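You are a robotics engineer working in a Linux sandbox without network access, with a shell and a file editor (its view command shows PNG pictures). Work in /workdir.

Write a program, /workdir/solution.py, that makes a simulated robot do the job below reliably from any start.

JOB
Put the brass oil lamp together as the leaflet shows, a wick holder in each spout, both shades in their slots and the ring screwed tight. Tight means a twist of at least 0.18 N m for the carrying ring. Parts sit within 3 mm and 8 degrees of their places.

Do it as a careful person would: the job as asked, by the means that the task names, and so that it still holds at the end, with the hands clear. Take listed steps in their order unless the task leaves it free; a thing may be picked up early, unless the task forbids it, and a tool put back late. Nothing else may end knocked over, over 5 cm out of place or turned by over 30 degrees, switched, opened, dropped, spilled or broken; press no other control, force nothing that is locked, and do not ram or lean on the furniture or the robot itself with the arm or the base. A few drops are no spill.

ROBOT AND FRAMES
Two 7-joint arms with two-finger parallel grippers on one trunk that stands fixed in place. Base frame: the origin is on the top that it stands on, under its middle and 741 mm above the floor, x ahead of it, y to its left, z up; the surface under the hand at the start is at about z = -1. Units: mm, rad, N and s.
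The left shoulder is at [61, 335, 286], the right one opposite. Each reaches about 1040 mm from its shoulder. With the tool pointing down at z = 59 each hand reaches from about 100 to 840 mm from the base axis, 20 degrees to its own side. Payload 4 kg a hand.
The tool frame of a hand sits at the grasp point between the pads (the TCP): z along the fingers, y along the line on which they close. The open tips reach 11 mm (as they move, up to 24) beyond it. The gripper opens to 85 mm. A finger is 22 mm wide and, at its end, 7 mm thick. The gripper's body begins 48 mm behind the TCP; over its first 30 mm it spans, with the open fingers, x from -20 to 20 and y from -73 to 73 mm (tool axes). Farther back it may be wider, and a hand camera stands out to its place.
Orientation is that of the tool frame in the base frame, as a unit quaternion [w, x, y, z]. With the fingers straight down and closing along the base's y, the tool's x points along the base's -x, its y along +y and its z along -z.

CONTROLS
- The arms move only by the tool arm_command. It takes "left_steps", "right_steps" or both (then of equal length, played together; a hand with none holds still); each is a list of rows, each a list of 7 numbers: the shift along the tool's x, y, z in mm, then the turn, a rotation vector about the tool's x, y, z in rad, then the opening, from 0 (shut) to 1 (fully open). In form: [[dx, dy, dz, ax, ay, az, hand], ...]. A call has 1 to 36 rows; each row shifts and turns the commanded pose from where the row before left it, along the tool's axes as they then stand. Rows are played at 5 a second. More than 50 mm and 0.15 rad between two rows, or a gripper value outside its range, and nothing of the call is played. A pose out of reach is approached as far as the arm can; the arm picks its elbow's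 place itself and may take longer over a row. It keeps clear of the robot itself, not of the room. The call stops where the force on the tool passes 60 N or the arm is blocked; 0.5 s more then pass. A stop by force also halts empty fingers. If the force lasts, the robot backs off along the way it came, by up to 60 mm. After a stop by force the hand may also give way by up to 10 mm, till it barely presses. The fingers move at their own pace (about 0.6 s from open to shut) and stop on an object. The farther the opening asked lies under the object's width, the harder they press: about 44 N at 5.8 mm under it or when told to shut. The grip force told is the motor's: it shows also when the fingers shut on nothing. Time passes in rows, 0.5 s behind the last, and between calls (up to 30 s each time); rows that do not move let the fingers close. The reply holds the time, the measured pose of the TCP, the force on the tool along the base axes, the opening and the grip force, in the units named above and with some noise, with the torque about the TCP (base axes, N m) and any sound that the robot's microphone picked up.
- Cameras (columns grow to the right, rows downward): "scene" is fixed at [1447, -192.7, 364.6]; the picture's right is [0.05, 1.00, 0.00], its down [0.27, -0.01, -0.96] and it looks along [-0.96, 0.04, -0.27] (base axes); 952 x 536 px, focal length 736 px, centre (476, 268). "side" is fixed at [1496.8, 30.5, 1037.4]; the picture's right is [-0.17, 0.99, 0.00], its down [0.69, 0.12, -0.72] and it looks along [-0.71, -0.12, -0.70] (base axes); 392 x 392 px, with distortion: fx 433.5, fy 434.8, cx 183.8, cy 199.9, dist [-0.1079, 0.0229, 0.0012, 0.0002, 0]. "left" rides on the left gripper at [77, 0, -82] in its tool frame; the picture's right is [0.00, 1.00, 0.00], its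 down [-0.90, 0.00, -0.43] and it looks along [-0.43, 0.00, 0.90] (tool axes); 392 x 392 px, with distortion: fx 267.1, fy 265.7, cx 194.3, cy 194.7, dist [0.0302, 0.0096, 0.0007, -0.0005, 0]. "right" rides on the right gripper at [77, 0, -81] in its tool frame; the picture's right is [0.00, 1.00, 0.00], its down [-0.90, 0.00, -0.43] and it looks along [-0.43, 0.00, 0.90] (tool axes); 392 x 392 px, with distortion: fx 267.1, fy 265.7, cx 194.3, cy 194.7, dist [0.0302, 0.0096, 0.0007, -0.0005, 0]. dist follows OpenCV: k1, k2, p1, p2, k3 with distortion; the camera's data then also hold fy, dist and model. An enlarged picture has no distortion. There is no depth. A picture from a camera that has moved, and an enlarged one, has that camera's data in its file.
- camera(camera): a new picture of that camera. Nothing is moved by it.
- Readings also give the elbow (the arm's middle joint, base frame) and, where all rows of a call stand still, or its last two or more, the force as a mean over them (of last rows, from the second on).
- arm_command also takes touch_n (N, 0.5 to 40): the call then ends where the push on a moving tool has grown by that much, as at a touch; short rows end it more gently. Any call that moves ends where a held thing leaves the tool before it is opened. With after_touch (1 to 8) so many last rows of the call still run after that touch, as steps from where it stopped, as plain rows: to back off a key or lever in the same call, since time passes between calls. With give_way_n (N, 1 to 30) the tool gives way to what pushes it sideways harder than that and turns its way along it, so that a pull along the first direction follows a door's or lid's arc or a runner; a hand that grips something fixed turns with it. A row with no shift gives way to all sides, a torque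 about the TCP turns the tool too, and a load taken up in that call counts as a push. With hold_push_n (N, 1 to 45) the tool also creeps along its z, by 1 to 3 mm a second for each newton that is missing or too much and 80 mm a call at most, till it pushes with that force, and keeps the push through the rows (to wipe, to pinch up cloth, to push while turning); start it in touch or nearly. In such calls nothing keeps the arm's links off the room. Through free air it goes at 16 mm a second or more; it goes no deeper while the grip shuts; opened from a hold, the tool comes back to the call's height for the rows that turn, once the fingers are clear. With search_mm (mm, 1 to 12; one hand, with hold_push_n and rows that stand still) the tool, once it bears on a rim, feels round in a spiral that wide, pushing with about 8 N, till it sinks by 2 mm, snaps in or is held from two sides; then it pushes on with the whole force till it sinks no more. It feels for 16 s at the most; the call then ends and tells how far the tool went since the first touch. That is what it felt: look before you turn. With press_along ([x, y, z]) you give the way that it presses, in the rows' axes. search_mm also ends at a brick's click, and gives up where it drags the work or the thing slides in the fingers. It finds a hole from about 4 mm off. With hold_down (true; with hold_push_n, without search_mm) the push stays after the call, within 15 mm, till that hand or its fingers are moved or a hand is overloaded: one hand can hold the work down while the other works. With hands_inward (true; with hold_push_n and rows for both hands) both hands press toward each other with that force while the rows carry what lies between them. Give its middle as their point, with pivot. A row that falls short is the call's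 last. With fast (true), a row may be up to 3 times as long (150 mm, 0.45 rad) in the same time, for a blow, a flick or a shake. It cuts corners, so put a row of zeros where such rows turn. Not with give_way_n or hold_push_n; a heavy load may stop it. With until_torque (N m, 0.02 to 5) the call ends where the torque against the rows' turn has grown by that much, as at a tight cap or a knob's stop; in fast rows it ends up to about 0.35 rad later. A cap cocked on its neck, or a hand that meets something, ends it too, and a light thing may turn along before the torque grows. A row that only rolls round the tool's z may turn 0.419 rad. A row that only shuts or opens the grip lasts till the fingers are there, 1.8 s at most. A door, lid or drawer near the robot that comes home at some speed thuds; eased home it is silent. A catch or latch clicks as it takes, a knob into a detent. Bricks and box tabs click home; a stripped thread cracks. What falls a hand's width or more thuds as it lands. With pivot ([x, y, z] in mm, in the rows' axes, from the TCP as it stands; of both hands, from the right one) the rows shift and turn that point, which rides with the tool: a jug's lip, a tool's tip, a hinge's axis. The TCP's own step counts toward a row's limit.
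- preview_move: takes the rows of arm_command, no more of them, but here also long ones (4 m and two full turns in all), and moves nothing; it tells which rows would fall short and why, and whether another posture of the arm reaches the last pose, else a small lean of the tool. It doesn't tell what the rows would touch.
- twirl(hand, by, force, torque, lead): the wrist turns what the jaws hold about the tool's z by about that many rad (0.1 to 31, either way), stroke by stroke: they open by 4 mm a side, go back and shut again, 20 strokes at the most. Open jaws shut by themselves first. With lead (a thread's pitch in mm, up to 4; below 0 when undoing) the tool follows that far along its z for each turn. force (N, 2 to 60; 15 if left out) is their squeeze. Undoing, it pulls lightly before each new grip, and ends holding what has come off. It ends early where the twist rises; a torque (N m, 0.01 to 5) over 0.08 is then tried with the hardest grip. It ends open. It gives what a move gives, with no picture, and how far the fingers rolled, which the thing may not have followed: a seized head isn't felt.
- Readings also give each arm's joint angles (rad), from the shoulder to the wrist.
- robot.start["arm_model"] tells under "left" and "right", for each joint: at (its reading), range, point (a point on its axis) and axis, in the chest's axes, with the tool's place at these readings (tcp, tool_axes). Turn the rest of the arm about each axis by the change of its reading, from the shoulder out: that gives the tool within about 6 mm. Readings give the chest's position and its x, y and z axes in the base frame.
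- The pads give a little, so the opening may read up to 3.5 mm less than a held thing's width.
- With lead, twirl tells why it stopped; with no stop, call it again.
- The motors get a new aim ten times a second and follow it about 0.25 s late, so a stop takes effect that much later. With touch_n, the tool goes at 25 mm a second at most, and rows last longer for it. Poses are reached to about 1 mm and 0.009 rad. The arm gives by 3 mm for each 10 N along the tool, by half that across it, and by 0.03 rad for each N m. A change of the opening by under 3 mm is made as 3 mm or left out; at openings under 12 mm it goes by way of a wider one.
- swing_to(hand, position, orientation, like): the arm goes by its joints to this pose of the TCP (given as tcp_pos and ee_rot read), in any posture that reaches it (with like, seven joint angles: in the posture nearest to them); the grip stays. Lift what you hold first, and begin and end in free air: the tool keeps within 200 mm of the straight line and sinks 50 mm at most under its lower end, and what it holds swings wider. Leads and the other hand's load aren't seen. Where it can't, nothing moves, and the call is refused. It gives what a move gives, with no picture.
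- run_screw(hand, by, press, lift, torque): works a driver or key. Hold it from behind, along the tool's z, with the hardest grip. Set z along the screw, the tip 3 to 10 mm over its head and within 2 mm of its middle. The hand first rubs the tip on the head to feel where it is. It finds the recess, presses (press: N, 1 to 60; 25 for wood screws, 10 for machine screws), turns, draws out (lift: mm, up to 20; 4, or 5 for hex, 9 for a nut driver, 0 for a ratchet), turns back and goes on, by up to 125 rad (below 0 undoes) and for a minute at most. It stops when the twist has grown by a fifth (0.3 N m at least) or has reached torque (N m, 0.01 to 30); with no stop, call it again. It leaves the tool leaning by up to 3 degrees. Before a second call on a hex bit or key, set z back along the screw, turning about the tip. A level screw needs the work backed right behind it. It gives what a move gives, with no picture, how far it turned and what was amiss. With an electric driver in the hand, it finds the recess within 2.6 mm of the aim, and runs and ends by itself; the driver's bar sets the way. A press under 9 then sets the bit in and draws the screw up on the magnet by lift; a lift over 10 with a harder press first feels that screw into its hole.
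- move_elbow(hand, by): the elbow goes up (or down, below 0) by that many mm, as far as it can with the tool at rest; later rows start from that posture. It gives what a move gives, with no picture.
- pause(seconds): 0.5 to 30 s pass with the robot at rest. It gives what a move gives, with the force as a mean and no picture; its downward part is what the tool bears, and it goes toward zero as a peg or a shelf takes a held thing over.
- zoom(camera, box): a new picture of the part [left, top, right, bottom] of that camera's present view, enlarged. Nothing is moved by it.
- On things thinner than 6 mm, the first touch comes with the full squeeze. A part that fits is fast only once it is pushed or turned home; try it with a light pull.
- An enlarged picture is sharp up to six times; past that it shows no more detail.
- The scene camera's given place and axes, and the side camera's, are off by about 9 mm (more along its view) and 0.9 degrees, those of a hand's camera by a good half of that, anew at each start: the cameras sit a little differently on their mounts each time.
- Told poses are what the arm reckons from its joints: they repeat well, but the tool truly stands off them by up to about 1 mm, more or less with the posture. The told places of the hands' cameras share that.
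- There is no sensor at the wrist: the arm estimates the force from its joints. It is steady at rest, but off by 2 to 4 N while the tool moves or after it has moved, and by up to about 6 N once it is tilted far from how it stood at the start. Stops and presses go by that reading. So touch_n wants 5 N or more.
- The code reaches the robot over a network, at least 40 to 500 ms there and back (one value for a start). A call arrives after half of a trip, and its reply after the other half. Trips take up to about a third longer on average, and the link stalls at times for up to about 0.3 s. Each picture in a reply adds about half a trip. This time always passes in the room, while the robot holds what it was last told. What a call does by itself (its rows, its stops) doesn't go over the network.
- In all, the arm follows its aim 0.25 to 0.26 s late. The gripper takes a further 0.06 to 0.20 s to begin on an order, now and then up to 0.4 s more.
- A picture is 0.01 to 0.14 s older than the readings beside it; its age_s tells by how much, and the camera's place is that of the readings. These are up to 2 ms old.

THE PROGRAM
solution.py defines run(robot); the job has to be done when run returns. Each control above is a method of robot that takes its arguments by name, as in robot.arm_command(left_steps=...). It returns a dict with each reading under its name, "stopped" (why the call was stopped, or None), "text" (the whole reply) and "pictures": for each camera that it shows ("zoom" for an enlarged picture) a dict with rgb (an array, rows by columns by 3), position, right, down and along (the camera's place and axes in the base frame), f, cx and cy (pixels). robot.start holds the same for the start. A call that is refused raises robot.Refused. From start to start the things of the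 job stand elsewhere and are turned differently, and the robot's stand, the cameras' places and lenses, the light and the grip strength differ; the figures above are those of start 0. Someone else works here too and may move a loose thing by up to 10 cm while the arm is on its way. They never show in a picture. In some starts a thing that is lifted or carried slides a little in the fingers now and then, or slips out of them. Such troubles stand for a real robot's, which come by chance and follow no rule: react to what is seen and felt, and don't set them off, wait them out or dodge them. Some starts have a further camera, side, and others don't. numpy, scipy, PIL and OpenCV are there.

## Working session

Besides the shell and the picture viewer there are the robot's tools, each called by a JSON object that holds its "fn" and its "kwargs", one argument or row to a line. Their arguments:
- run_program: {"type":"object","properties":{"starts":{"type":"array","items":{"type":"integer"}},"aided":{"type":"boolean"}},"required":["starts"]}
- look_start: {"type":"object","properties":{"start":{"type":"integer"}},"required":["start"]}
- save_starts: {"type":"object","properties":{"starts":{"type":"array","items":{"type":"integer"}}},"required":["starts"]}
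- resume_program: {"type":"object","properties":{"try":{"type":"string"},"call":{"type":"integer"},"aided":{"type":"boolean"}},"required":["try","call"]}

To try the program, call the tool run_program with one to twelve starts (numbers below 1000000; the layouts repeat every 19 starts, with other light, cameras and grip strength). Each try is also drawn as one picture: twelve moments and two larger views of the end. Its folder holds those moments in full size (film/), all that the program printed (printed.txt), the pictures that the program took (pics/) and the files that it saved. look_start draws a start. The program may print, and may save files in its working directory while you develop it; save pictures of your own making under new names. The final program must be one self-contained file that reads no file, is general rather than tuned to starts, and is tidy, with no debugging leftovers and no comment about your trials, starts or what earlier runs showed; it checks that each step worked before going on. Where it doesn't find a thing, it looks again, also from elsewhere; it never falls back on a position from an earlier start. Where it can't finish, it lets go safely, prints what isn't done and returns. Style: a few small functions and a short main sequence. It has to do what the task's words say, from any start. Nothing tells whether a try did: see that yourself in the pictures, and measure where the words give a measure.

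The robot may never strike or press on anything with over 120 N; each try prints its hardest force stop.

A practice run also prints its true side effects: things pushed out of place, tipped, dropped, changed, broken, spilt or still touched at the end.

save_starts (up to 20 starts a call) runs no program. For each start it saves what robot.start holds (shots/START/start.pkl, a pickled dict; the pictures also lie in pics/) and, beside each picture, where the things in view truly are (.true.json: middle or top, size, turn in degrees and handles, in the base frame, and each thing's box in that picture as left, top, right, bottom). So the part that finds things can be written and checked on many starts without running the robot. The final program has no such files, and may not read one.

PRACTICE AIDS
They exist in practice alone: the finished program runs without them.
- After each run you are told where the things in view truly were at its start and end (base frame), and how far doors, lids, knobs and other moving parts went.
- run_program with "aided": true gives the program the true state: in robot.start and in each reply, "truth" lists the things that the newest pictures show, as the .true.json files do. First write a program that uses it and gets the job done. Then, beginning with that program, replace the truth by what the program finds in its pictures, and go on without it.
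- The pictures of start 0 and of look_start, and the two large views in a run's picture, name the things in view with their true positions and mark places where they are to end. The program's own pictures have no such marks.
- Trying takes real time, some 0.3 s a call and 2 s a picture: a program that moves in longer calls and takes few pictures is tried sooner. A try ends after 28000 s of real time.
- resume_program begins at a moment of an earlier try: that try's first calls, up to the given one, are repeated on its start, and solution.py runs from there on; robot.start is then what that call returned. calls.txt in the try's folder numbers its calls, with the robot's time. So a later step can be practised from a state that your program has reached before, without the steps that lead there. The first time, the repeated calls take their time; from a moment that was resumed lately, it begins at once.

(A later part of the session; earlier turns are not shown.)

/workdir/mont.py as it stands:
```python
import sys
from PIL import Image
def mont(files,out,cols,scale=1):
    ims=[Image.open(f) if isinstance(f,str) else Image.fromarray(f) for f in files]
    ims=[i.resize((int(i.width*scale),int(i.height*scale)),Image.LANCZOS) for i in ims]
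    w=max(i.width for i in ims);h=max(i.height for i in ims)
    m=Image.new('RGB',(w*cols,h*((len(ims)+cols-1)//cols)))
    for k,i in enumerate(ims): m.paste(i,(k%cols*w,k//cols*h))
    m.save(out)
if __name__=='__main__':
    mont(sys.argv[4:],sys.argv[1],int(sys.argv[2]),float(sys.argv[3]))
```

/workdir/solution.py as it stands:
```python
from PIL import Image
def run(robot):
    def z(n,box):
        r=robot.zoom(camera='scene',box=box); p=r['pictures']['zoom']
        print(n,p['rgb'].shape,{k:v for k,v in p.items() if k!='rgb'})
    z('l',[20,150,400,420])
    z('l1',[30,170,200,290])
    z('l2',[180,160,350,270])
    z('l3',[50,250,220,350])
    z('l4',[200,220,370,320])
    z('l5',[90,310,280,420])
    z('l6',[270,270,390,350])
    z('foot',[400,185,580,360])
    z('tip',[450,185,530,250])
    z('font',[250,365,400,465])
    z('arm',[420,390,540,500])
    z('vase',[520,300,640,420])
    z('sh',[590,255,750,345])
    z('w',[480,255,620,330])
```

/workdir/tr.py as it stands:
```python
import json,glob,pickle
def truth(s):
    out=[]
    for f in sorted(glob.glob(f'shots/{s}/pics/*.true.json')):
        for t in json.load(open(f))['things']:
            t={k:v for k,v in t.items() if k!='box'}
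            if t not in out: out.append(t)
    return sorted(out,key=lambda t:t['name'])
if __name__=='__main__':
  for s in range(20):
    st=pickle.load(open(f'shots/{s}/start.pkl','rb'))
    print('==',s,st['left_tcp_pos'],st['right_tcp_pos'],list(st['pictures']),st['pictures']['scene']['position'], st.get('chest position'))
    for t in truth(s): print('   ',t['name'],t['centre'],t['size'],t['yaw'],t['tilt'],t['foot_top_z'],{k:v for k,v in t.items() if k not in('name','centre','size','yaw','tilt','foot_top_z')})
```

View /tmp/a.png

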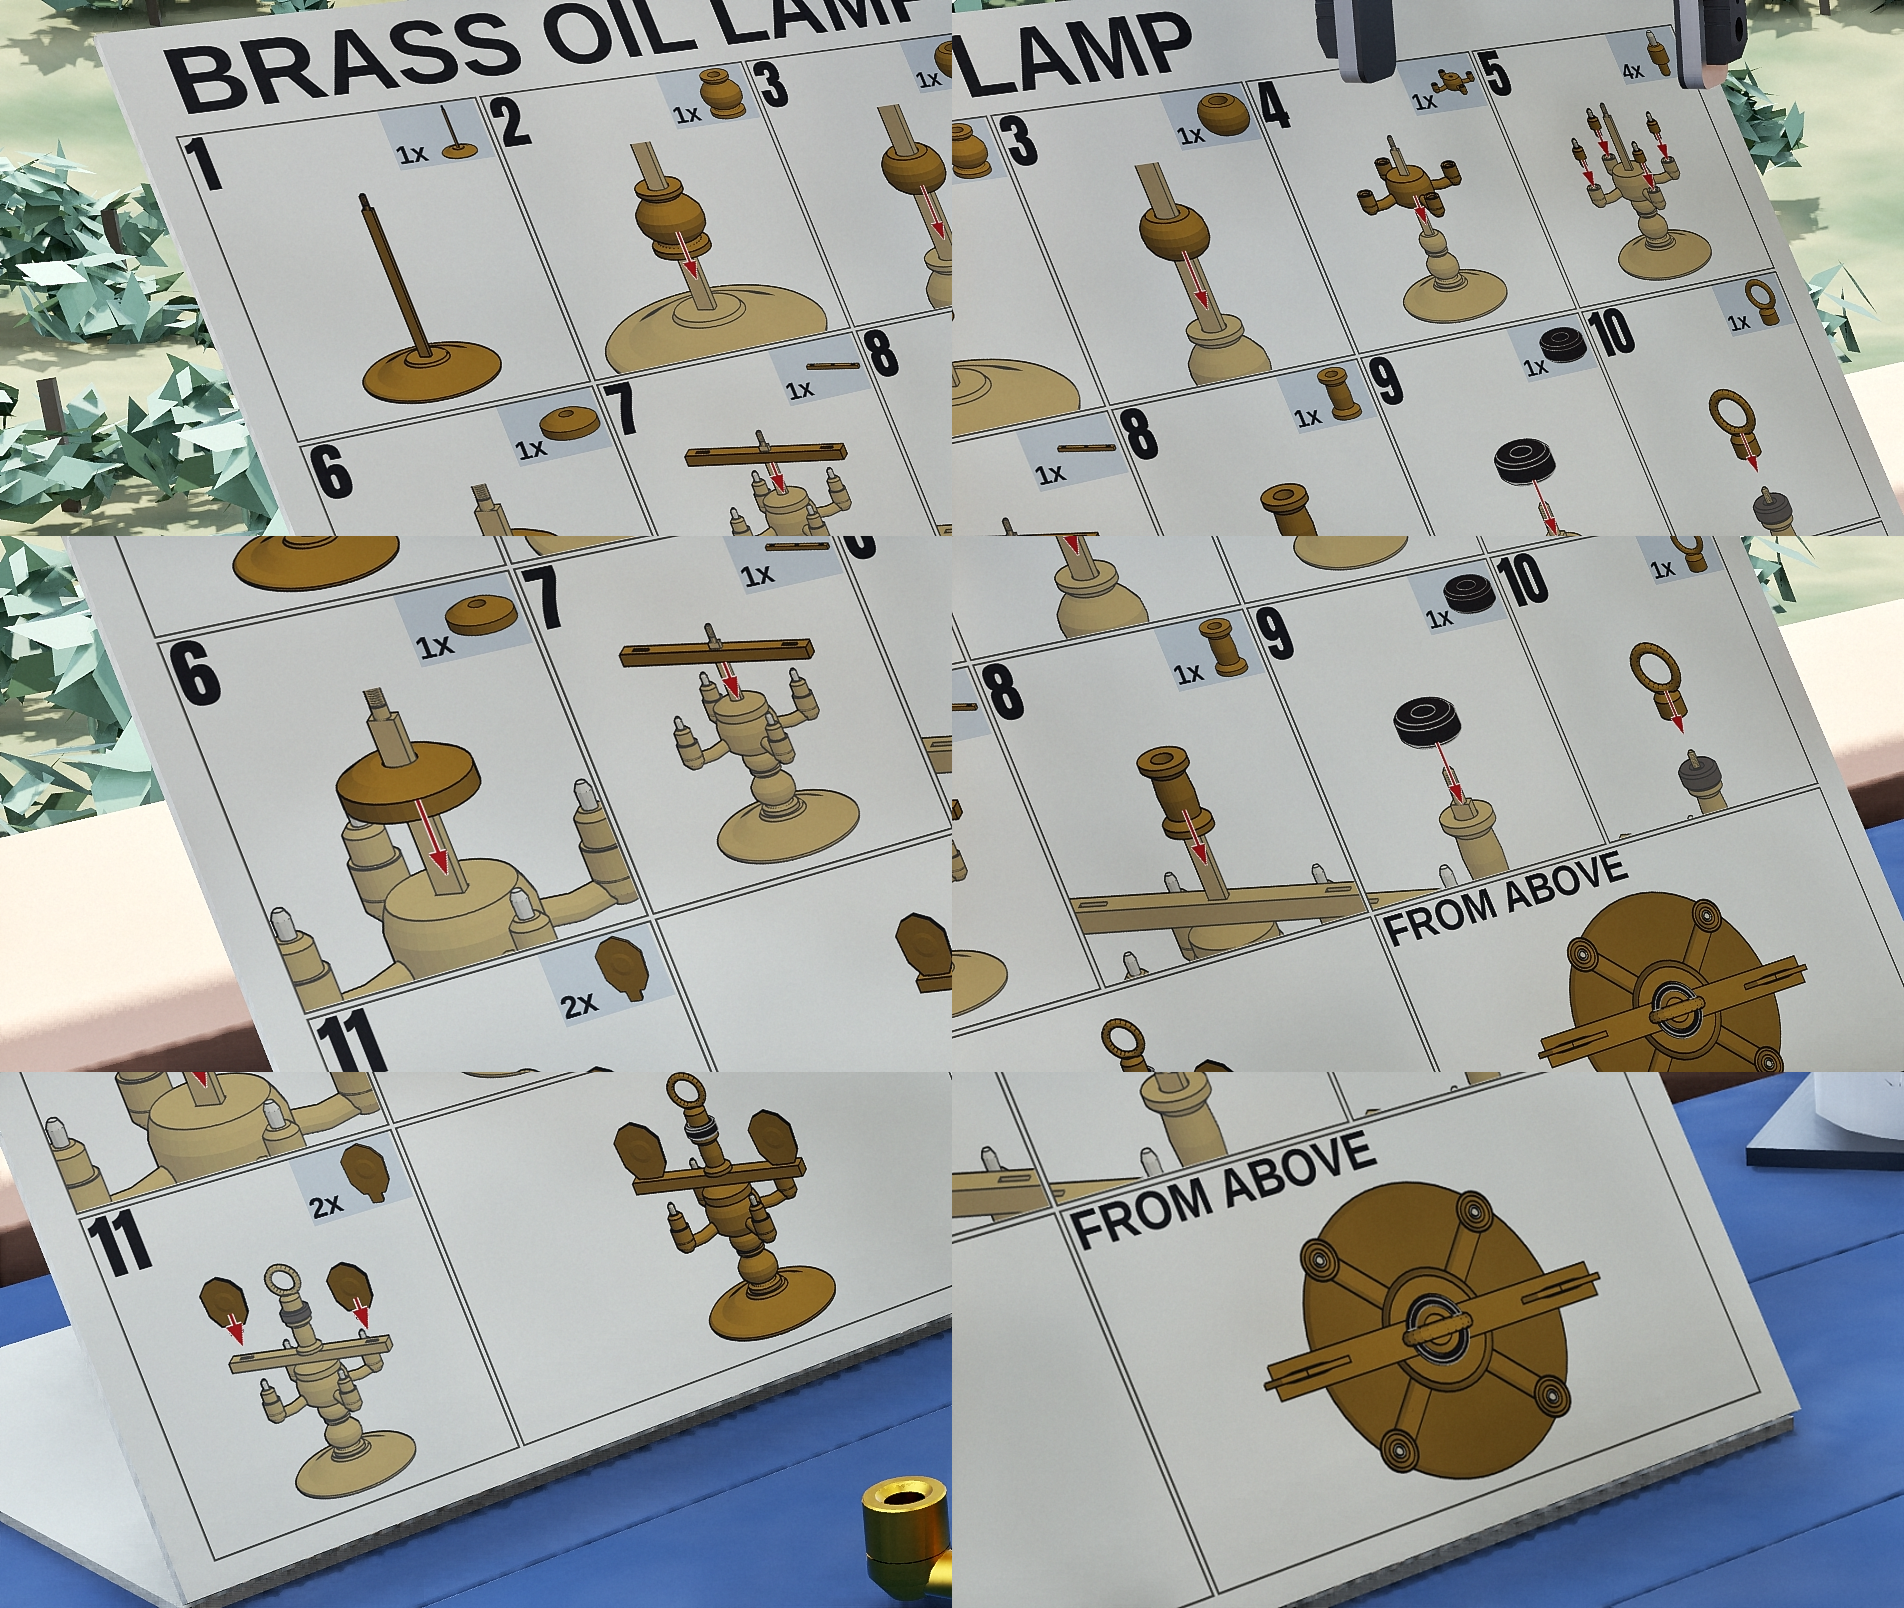

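View /tmp/b.png

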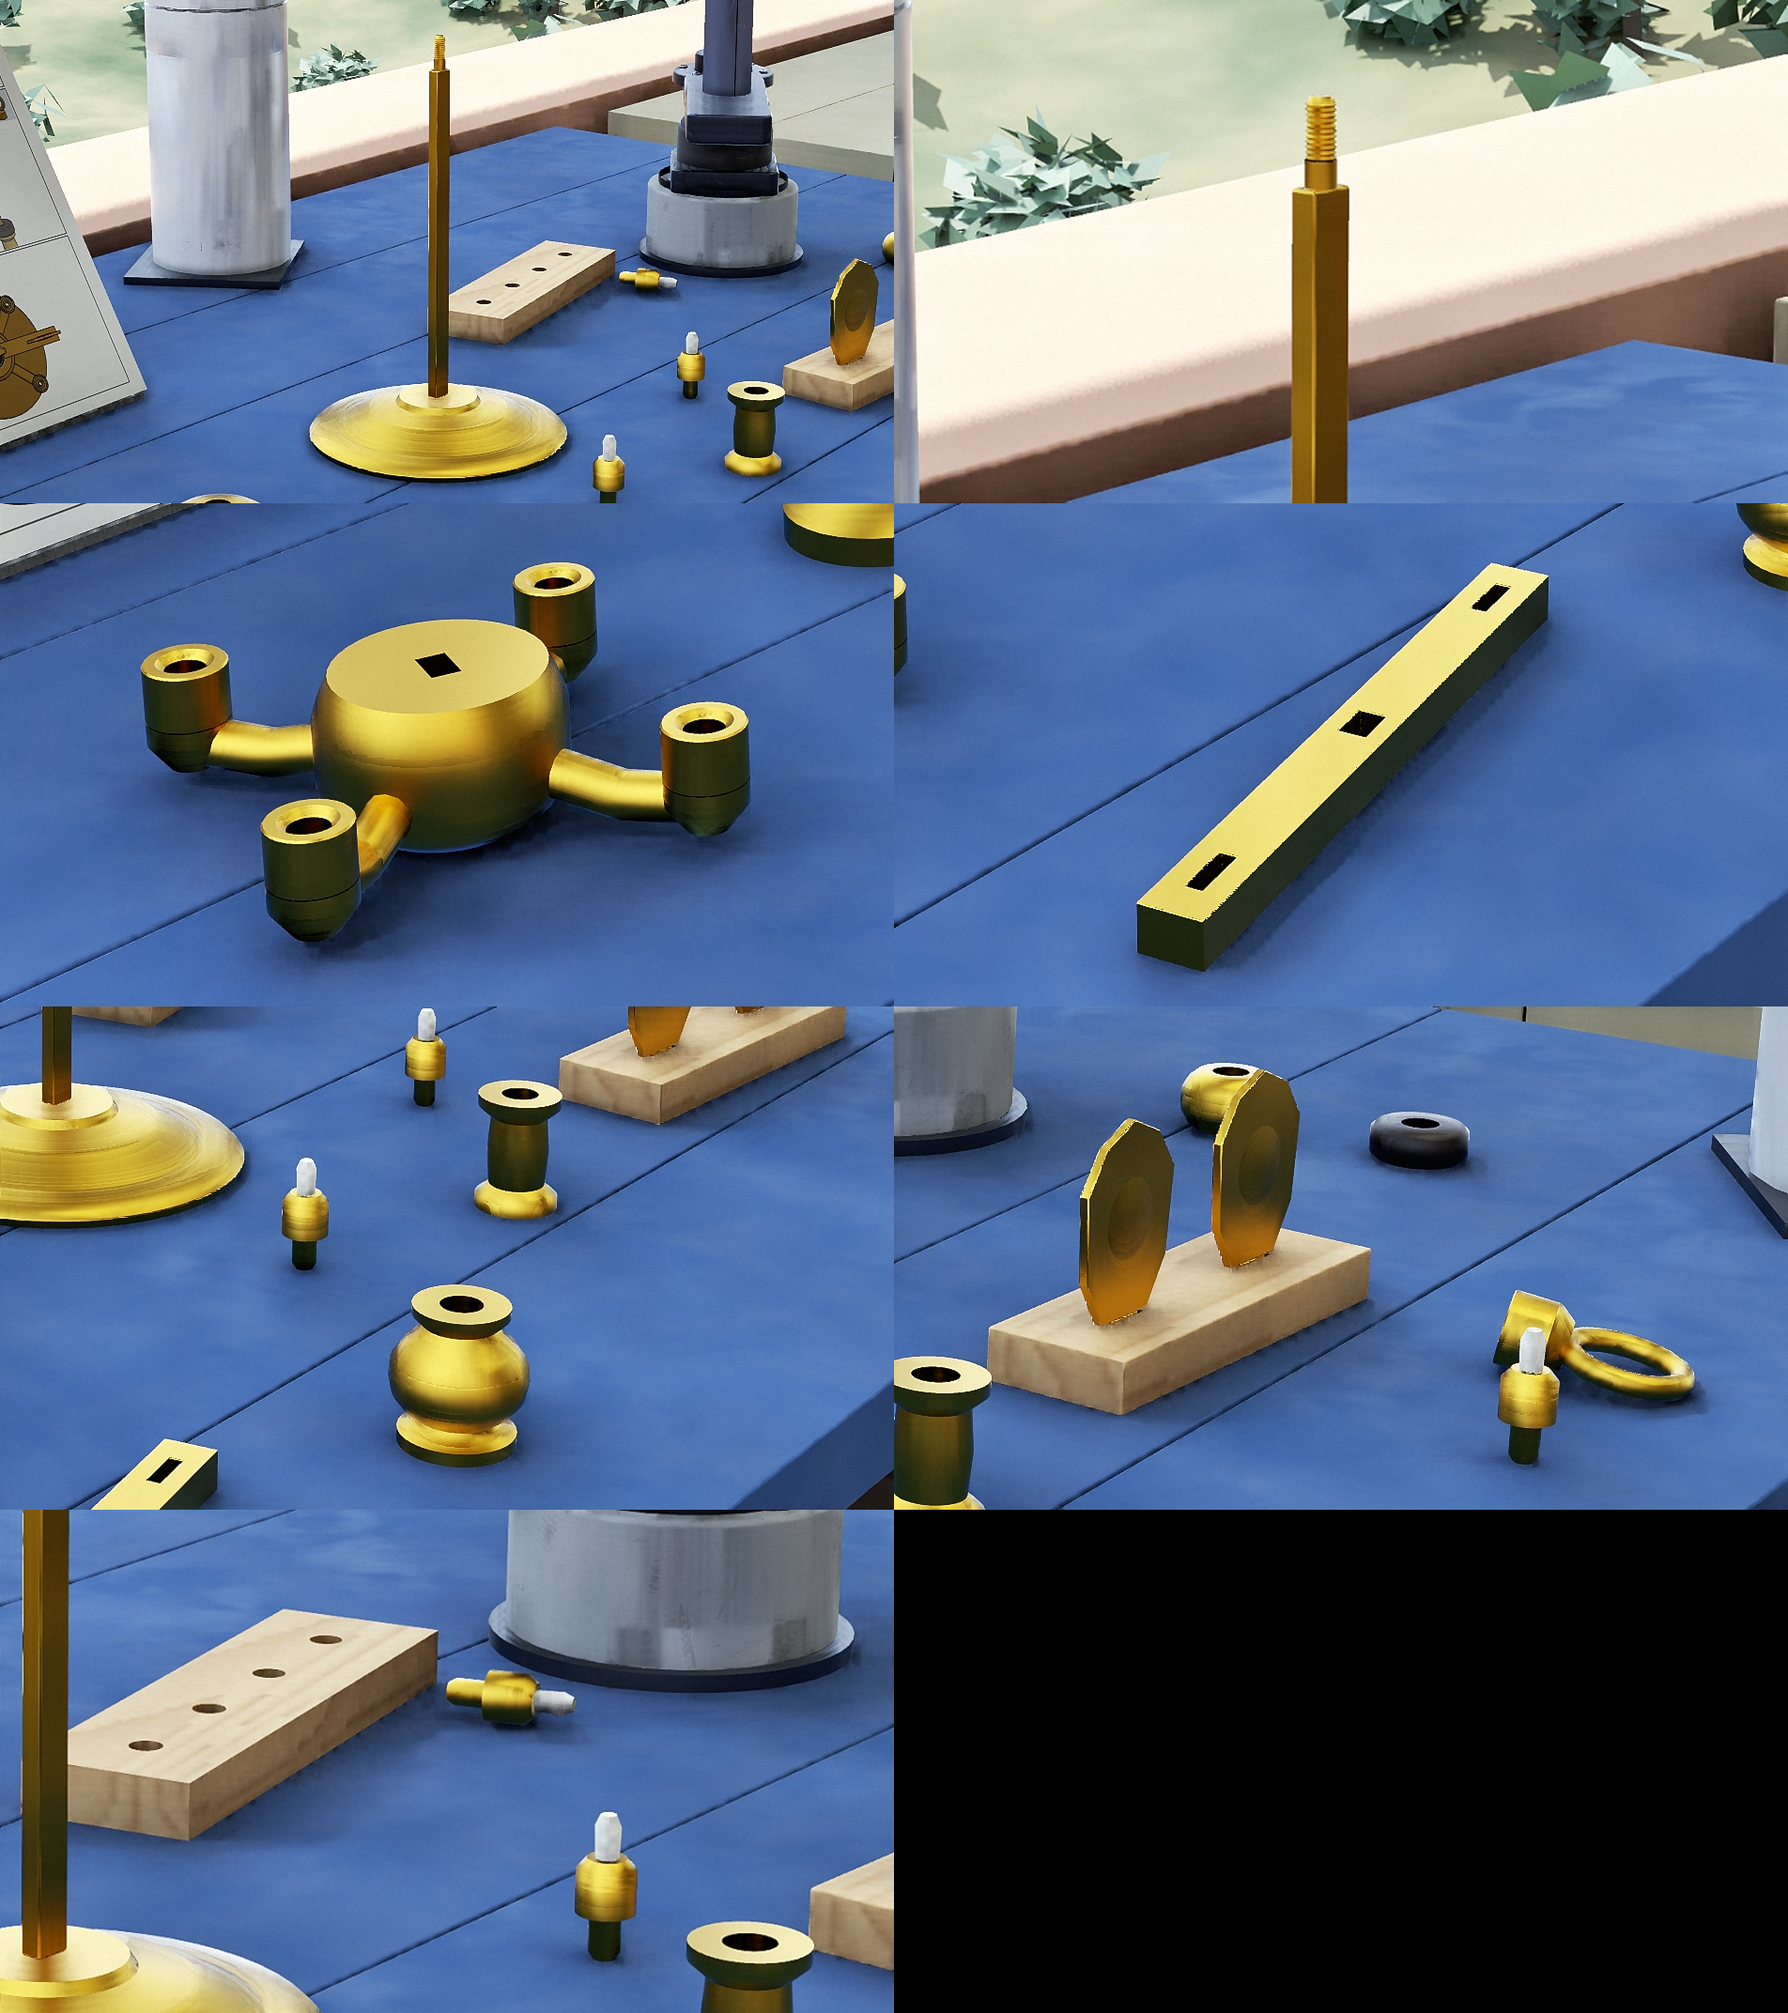

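```bash
cd /workdir; cat > lib0.py <<'E'
import numpy as np, time, pickle
from scipy.spatial.transform import Rotation as Rot
np.set_printoptions(precision=2,suppress=True,linewidth=200)
def q2R(q): return Rot.from_quat([q[1],q[2],q[3],q[0]]).as_matrix()
def Rz(a): return Rot.from_euler('z',a,degrees=True).as_matrix()
def Ry(a): return Rot.from_euler('y',a,degrees=True).as_matrix()
DOWN=np.diag([-1.,1,-1])
def att(az,tilt): return Rz(az)@Ry(-tilt)@DOWN
class B:
    def __init__(s,robot): s.robot=robot; s.r=robot.start; s.op={'left':1,'right':1}
    def pose(s,h): return np.array(s.r[h+'_tcp_pos']),q2R(s.r[h+'_ee_rot'])
    def move(s,h,p,R=None,op=None,step=40,**kw):
        p0,R0=s.pose(h); p=np.array(p,float); R=R0 if R is None else R
        if op is not None: s.op[h]=op
        rv=Rot.from_matrix(R0.T@R).as_rotvec()
        n=int(max(1,np.ceil(np.linalg.norm(p-p0)/step),np.ceil(np.linalg.norm(rv)/.14)))
        rows=[[*((R0@Rot.from_rotvec(rv*i/n).as_matrix()).T@(p-p0)/n).tolist(),*(rv/n).tolist(),s.op[h]] for i in range(n)]
        s.r=s.robot.arm_command(**{h+'_steps':rows},**kw)
        p1,R1=s.pose(h)
        print('move',h,p,'err',p1-p,np.degrees(Rot.from_matrix(R1@R.T).as_rotvec()),s.r['stopped'],'t',s.r['t'],'F',s.r[h+'_ft_force'],'w',s.r[h+'_grip_width'],s.r[h+'_joint angles'])
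        return s.r
def proj(c,P):
    d=np.asarray(P,float)-c['position']; z=d@c['along']
    return np.stack([c['cx']+c['f']*(d@c['right'])/z,c['cy']+c.get('fy',c['f'])*(d@c['down'])/z],-1),z
def zoom_at(robot,name,c,P,r):
    (u,v),z=proj(c,P); k=r*c['f']/z
    return robot.zoom(camera=name,box=[float(u-k),float(v-k),float(u+k),float(v+k)])
E
cat lib0.py - > solution.py <<'E'
def run(robot):
    b=B(robot); sc=robot.start['pictures']['scene']
    def rel(r,name,h):
        c=r['pictures'][name]; p,R=b.pose(h)
        print('  cam',R.T@(c['position']-p),np.array2string(R.T@c['along'],precision=4),np.array2string(R.T@c['right'],precision=4),c['position'],np.array2string(c['along'],precision=4),c['f'],c['cx'],c['cy'],c['rgb'].shape)
    t=time.time()
    r=b.move('right',[600,-200,200],att(90,0)); print(r['text'],list(r['pictures']),time.time()-t)
    for i in range(3): b.move('right',[600,-200,200],att(90,0))
    for i in range(3):
        b.r=robot.arm_command(right_steps=[[0,0,0,0,0,0,1]]); print(b.r['right_tcp_pos'],b.r['right_ee_rot'])
    for i in range(6):
        b.r=robot.arm_command(right_steps=[[0.2,0,0,0,0,0,1]]); print(b.r['right_tcp_pos'],b.r['right_ee_rot'])
    for i in range(2):
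        r=robot.camera(camera='right'); rel(r,'right','right')
    print(r['text'],list(r))
    r=robot.zoom(camera='right',box=[100.5,100,200.5,200]); rel(r,'zoom','right'); print(r['text'],list(r))
    r=robot.zoom(camera='right',box=[0,0,392,392]); rel(r,'zoom','right')
    r=robot.zoom(camera='right',box=[0,100,392,200]); rel(r,'zoom','right')
    try:
        r=robot.zoom(camera='right',box=[100,330,200,430]); rel(r,'zoom','right')
    except Exception as e: print(e)
    zoom_at(robot,'scene',sc,[600,-200,290],125)
    b.move('right',[600,-200,200],att(90,0),op=0)
    zoom_at(robot,'scene',sc,[600,-200,250],80)
    robot.camera(camera='right')
    b.move('right',[600,-200,200],att(0,0),op=0)
    zoom_at(robot,'scene',sc,[600,-200,250],80)
    for op in (.25,.5,.75,1):
        b.move('right',[600,-200,200],att(0,0),op=op)
        zoom_at(robot,'scene',sc,[600,-200,250],80)
        r=robot.camera(camera='right'); rel(r,'right','right')
    print(robot.preview_move(right_steps=[[0,0,0,0,0,3,1]])['text'])
    r=robot.preview_move(right_steps=[[0,0,0,0,0,-3,1],[-500,0,0,0,0,0,1]]); print(r)
    r=robot.preview_move(right_steps=[[0,0,0,0,0,-1,1]]); print(r)
    r=robot.preview_move(right_steps=[[560,200,0,0,0,0,1]]); print(r)
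    b.move('left',[400,300,300],att(0,0))
    zoom_at(robot,'scene',sc,[0,0,100],130)
    robot.camera(camera='scene')
    print(time.time()-t)
E
python3 - <<'E'
from tr import *
print([ (t['name'],t['centre'],t['yaw']) for t in truth(19)])
E
```

```text
[('ball turning', [317.0, -40.0, 6.0], -113.0), ('carrying ring', [388.0, 69.0, 4.0], -34.0), ('font cover', [440.0, 6.0, 3.0], -46.0), ('lamp foot', [407.0, -155.0, 101.0], 144.0), ('lamp shade', [279.0, 65.0, 35.0], 164.0), ('lamp shade', [210.0, 85.0, 35.0], 164.0), ('oil font', [690.0, -364.0, 14.0], -143.0), ('oil lamp leaflet', [563.0, -509.0, 129.0], 147.0), ('shade arm', [816.0, -222.0, 2.0], -7.0), ('spool turning', [300.0, 143.0, 16.0], -132.0), ('vase turning', [583.0, -25.0, 17.0], 152.0), ('wick holder', [161.0, -184.0, 14.0], -129.0), ('wick holder', [537.0, -231.0, 14.0], -129.0), ('wick holder', [459.0, 63.0, 14.0], -48.0), ('wick holder', [330.0, -213.0, 14.0], 72.0), ('wooden collar', [82.0, -39.0, 2.0], 155.0)]
```

{"fn": "run_program", "kwargs": {
  "starts": [0]
}}

```text
start 0: the program ran to its end; ended at 40 s after 44 calls; force stops 0; side effects: none; picture: runs/003_start0/film.png
truly, at the start (base frame, mm): lamp foot middle [407.0, -155.0, 104.0], turned 144.0 degrees; vase turning middle [583.0, -25.0, 20.0], turned 152.0 degrees; ball turning middle [317.0, -40.0, 9.0], turned -113.0 degrees; oil font middle [690.0, -364.0, 17.0], turned -143.0 degrees; wick holder middle [161.0, -184.0, 17.0], turned -129.0 degrees; wick holder middle [537.0, -231.0, 17.0], turned -129.0 degrees; wick holder middle [459.0, 63.0, 17.0], turned -48.0 degrees; wick holder middle [330.0, -213.0, 17.0], turned 72.0 degrees; font cover middle [440.0, 6.0, 6.0], turned -46.0 degrees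; shade arm middle [816.0, -222.0, 5.0], turned -7.0 degrees; lamp shade middle [279.0, 65.0, 38.0], turned 164.0 degrees; lamp shade middle [210.0, 85.0, 38.0], turned 164.0 degrees; spool turning middle [300.0, 143.0, 19.0], turned -132.0 degrees; wooden collar middle [82.0, -39.0, 5.0], turned 155.0 degrees; carrying ring middle [388.0, 69.0, 7.0], turned -34.0 degrees; oil lamp leaflet middle [563.0, -509.0, 132.0], turned 147.0 degrees
truly, at the end (base frame, mm): lamp foot middle [407.0, -155.0, 104.0], turned 144.0 degrees; vase turning middle [583.0, -25.0, 20.0], turned 152.0 degrees; ball turning middle [317.0, -40.0, 9.0], turned -113.0 degrees; oil font middle [690.0, -364.0, 17.0], turned -143.0 degrees; wick holder middle [161.0, -184.0, 17.0], turned -129.0 degrees; wick holder middle [537.0, -231.0, 17.0], turned -129.0 degrees; wick holder middle [459.0, 63.0, 17.0], turned -48.0 degrees; wick holder middle [330.0, -213.0, 17.0], turned 72.0 degrees; font cover middle [440.0, 6.0, 6.0], turned -46.0 degrees; shade arm middle [816.0, -222.0, 5.0], turned -7.0 degrees; lamp shade middle [279.0, 65.0, 38.0], turned 164.0 degrees; lamp shade middle [210.0, 85.0, 38.0], turned 164.0 degrees; spool turning middle [300.0, 143.0, 19.0], turned -132.0 degrees; wooden collar middle [82.0, -39.0, 5.0], turned 155.0 degrees; carrying ring middle [388.0, 69.0, 7.0], turned -34.0 degrees; oil lamp leaflet middle [563.0, -509.0, 132.0], turned 147.0 degrees
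 2.168]
move right [ 600. -200.  200.] err [-0.2  0.   0.7] [0.34 0.   0.46] None t 25.8 F [-1.9, 0.2, -1.5] w 20.9 [-0.304, 1.194, -1.637, 1.227, 1.229, 1.749, 2.18]
  cam [ 76.9    0.31 -82.6 ] [-0.4302  0.0001  0.9027] [-0.0012  0.9999 -0.0008] [ 522.9 -200.8  283.3] [ 0.4302  0.009  -0.9027] 267.1 194.3 194.7 (392, 392, 3)
move right [ 600. -200.  200.] err [ 0.1  0.  -0.1] [-0.11  0.   -0.11] None t 28.3 F [-1.2, 1.6, -1.1] w 42.9 [-0.297, 1.192, -1.63, 1.225, 1.23, 1.751, 2.169]
  cam [ 77.3    0.48 -82.2 ] [-0.4298  0.0002  0.9029] [ 0.0004  1.     -0.    ] [ 522.8 -199.2  282.1] [ 0.4298 -0.0025 -0.9029] 267.1 194.3 194.7 (392, 392, 3)
move right [ 600. -200.  200.] err [ 0.1  0.  -0.2] [-0.11  0.   -0.11] None t 30.9 F [-1.3, 1.6, -1.1] w 63.8 [-0.297, 1.192, -1.63, 1.225, 1.23, 1.751, 2.169]
  cam [ 77.3    0.48 -82.3 ] [-0.4298  0.0002  0.9029] [ 0.0004  1.     -0.    ] [ 522.8 -199.2  282.1] [ 0.4298 -0.0025 -0.9029] 267.1 194.3 194.7 (392, 392, 3)
move right [ 600. -200.  200.] err [ 0.1  0.  -0.3] [-0.11  0.   -0.11] None t 33.4 F [-1.2, 1.6, -1.1] w 84.7 [-0.297, 1.192, -1.63, 1.225, 1.23, 1.751, 2.169]
  cam [ 77.3    0.48 -82.3 ] [-0.4298  0.0002  0.9029] [ 0.0004  1.     -0.0001] [ 522.8 -199.2  282. ] [ 0.4298 -0.0025 -0.9029] 267.1 194.3 194.7 (392, 392, 3)
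every row is in reach
{'stopped': None, 'text': 'right hand would fall short: row 1, 2 (row 1: joint 7 at its end (1 is at the shoulder); short by 0.0 mm and 2.042 rad; another posture of the arm reaches the last pose)', 'right hand would fall short': 'row 1, 2 (row 1: joint 7 at its end (1 is at the shoulder); short by 0.0 mm and 2.042 rad; another posture of the arm reaches the last pose)', 'pictures': {}}
{'stopped': None, 'text': 'every row is in reach', 'every row is in reach': '', 'pictures': {}}
{'stopped': None, 'text': "right hand would fall short: row 1 (row 1: the arm would meet the robot's body; short by 28.0 mm and 0.0 rad; no clear posture reaches the last pose from here; it does with the tool turned by [0.0, 0.262, 0.0] rad about the base axes)", 'right hand would fall short': "row 1 (row 1: the arm would meet the robot's body; short by 28.0 mm and 0.0 rad; no clear posture reaches the last pose from here; it does with the tool turned by [0.0, 0.262, 0.0] rad about the base axes)", 'pictures': {}}
move left [400. 300. 300.] err [ 0.6 -0.7 -0.6] [0.   0.   0.11] None t 38.6 F [2.0, -0.9, -1.5] w 85.1 [-0.379, 0.131, -0.527, 1.765, 0.07, 1.265, 2.976]
37.482388973236084
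```

```bash
cd /workdir; head -60 runs/003_start0/printed.txt | cut -c1-330; ls runs/003_start0/pics/*.png | xargs -n1 basename | tr '\n' ' '
```

```text
move right [ 600. -200.  200.] err [-45.2 -27.3  19.8] [  0.16  -0.33 -28.66] None t 2.7 F [-1.2, 1.5, -0.7] w 85.1 [-0.339, 1.365, -2.033, 1.405, 1.428, 2.051, 3.061]
t: 2.7
left_tcp_pos: [445.3, 115.2, 293.9]
left_ee_rot: [0.0, -0.001, 1.0, 0.0]
left_ft_force: [0.3, -0.2, -0.5]
left_moment: [0.02, 0.07, 0.0]
left_grip_width: 85.1
left_grip_force: 0.0
left_joint angles: [0.099, 0.394, -0.599, 1.482, 0.225, 1.333, 2.424]
left_elbow: [217.8, 321.1, 675.8]
right_tcp_pos: [554.8, -227.3, 219.8]
right_ee_rot: [0.003, -0.51, 0.86, -0.001]
right_ft_force: [-1.2, 1.5, -0.7]
right_moment: [-0.34, -0.17, -0.07]
right_grip_width: 85.1
right_grip_force: 0.0
right_joint angles: [-0.339, 1.365, -2.033, 1.405, 1.428, 2.051, 3.061]
right_elbow: [443.0, -479.8, 378.1]
right hand out of reach, approached as far as the arm can: row 9 (row 9: joint 6, 7 at its end (1 is at the shoulder); short by 12.0 mm and 0.105 rad)
right joints allow a turn about the tool's z of: [6.283, 0.0]
chest position: [0.1, -0.1, 285.7]
chest axes: [[1.0, 0.0, 0.0], [0.0, 1.0, 0.0], [0.0, 0.0, 1.0]] [] 1.5798864364624023
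move right [ 600. -200.  200.] err [-45.1 -26.1  18.5] [ -0.    -0.33 -28.82] None t 3.7 F [-1.3, 1.3, -0.3] w 85.1 [-0.337, 1.365, -2.03, 1.407, 1.429, 2.047, 3.058]
move right [ 600. -200.  200.] err [-46.2 -25.   18.4] [ -0.    -0.33 -28.31] None t 4.8 F [-1.1, -0.1, -1.5] w 85.1 [-0.335, 1.365, -2.03, 1.41, 1.428, 2.047, 3.061]
move right [ 600. -200.  200.] err [-46.  -24.2  17.3] [ -0.    -0.33 -28.31] None t 5.8 F [-1.9, 0.3, -0.4] w 85.1 [-0.333, 1.365, -2.028, 1.41, 1.428, 2.046, 3.06]
[554.0, -224.3, 217.4] [0.002, -0.513, 0.859, -0.002]
[554.0, -224.3, 217.4] [0.002, -0.513, 0.859, -0.002]
[554.0, -224.3, 217.4] [0.002, -0.513, 0.859, -0.002]
[554.0, -224.3, 217.4] [0.002, -0.513, 0.859, -0.002]
[553.9, -225.3, 217.6] [0.002, -0.513, 0.859, -0.002]
[553.9, -225.3, 217.6] [0.002, -0.513, 0.859, -0.002]
[553.9, -225.3, 217.6] [0.002, -0.513, 0.859, -0.002]
[552.9, -225.2, 217.5] [0.002, -0.513, 0.859, -0.002]
[552.9, -225.2, 217.5] [0.002, -0.513, 0.859, -0.002]
  cam [ 77.31   0.33 -82.21] [-0.4304 -0.0002  0.9026] [0.0007 1.     0.0005] [ 515.5 -293.   299.6] [ 0.2092  0.3776 -0.902 ] 267.1 194.3 194.7 (392, 392, 3)
  cam [ 77.31   0.33 -82.21] [-0.4303 -0.0002  0.9026] [0.0007 1.     0.0005] [ 515.5 -293.   299.6] [ 0.2092  0.3775 -0.902 ] 267.1 194.3 194.7 (392, 392, 3)
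taken ['stopped', 'text', 'taken', 'pictures']
  cam [ 77.31   0.33 -82.21] [-0.4303 -0.0002  0.9026] [0.0007 1.     0.0005] [ 515.5 -293.   299.6] [ 0.2092  0.3775 -0.902 ] 1044.4 366.4 371.2 (392, 392, 3)
3.91 times; it has an f, cx and cy of its own ['stopped', 'text', '3.91 times; it has an f, cx and cy of its own', 'pictures']
  cam [ 77.31   0.33 -82.21] [-0.4304 -0.0002  0.9026] [0.0007 1.     0.0005] [ 515.5 -293.   299.6] [ 0.2092  0.3776 -0.902 ] 270.6 194.1 194.9 (392, 392, 3)
  cam [ 77.31   0.33 -82.21] [-0.4304 -0.0002  0.9026] [0.0007 1.     0.0004] [ 515.5 -293.   299.6] [ 0.2092  0.3776 -0.902 ] 272.0 194.1 199.8 (392, 392, 3)
430 is not a number from 0 to 392
move right [ 600. -200.  200.] err [-47.  -25.1  17.4] [  0.08  -0.57 -27.9 ] None t 20.1 F [-0.9, 0.9, -1.3] w 0.0 [-0.339, 1.365, -2.026, 1.419, 1.426, 2.042, 3.063]
move right [ 600. -200.  200.] err [ 0.2  0.2 -0.4] [-0.11  0.11 -0.34] None t 23.7 F [-1.7, 2.1, 1.7] w 0.0 [-0.295, 1.192, -1.63, 1.222, 1.23, 1.752, 2.168]
move right [ 600. -200.  200.] err [-0.2  0.   0.7] [0.34 0.   0.46] None t 25.8 F [-1.9, 0.2, -1.5] w 20.9 [-0.304, 1.194, -1.637, 1.227, 1.229, 1.749, 2.18]
  cam [ 76.9    0.31 -82.6 ] [-0.4302  0.0001  0.9027] [-0.0012  0.9999 -0.0008] [ 522.9 -200.8  283.3] [ 0.4302  0.009  -0.9027] 267.1 194.3 194.7 (392, 392, 3)
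move right [ 600. -200.  200.] err [ 0.1  0.  -0.1] [-0.11  0.   -0.11] None t 28.3 F [-1.2, 1.6, -1.1] w 42.9 [-0.297, 1.192, -1.63, 1.225, 1.23, 1.751, 2.169]
  cam [ 77.3    0.48 -82.2 ] [-0.4298  0.0002  0.9029] [ 0.0004  1.     -0.    ] [ 522.8 -199.2  282.1] [ 0.4298 -0.0025 -0.9029] 267.1 194.3 194.7 (392, 392, 3)
move right [ 600. -200.  200.] err [ 0.1  0.  -0.2] [-0.11  0.   -0.11] None t 30.9 F [-1.3, 1.6, -1.1] w 63.8 [-0.297, 1.192, -1.63, 1.225, 1.23, 1.751, 2.169]
  cam [ 77.3    0.48 -82.3 ] [-0.4298  0.0002  0.9029] [ 0.0004  1.     -0.    ] [ 522.8 -199.2  282.1] [ 0.4298 -0.0025 -0.9029] 267.1 194.3 194.7 (392, 392, 3)
move right [ 600. -200.  200.] err [ 0.1  0.  -0.3] [-0.11  0.   -0.11] None t 33.4 F [-1.2, 1.6, -1.1] w 84.7 [-0.297, 1.192, -1.63, 1.225, 1.23, 1.751, 2.169]
  cam [ 77.3    0.48 -82.3 ] [-0.4298  0.0002  0.9029] [ 0.0004  1.     -0.0001] [ 522.8 -199.2  282. ] [ 0.4298 -0.0025 -0.9029] 267.1 194.3 194.7 (392, 392, 3)
every row is in reach
{'stopped': None, 'text': 'right hand would fall short: row 1, 2 (row 1: joint 7 at its end (1 is at the shoulder); short by 0.0 mm and 2.042 rad; another posture of the arm reaches the last pose)', 'right hand would fall short': 'row 1, 2 (row 1: joint 7 at its end (1 is at the shoulder); short by 0.0 mm and 2.042 rad; another 
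{'stopped': None, 'text': 'every row is in reach', 'every row is in reach': '', 'pictures': {}}
{'stopped': None, 'text': "right hand would fall short: row 1 (row 1: the arm would meet the robot's body; short by 28.0 mm and 0.0 rad; no clear posture reaches the last pose from here; it does with the tool turned by [0.0, 0.262, 0.0] rad about the base axes)", 'right hand would fall short': "row 1 (row 1: the arm would meet t
move left [400. 300. 300.] err [ 0.6 -0.7 -0.6] [0.   0.   0.11] None t 38.6 F [2.0, -0.9, -1.5] w 85.1 [-0.379, 0.131, -0.527, 1.765, 0.07, 1.265, 2.976]
37.482388973236084
000_left.png 000_right.png 000_scene.png 000_side.png 016_right.png 017_right.png 019_zoom.png 020_zoom.png 021_zoom.png 022_zoom.png 024_zoom.png 025_right.png 028_zoom.png 030_zoom.png 031_right.png 034_zoom.png 035_right.png 037_zoom.png 038_right.png 041_zoom.png 042_right.png 049_zoom.png 050_scene.png 
```

```bash
cd /workdir/runs/003_start0/pics; python3 /workdir/mont.py /tmp/a.png 2 1 022_zoom.png 024_zoom.png 028_zoom.png 034_zoom.png 041_zoom.png 049_zoom.png;  python3 /workdir/mont.py /tmp/b.png 4 1 016_right.png 019_zoom.png 020_zoom.png 025_right.png 031_right.png 035_right.png 038_right.png 042_right.png
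```

```text
(no output)
```

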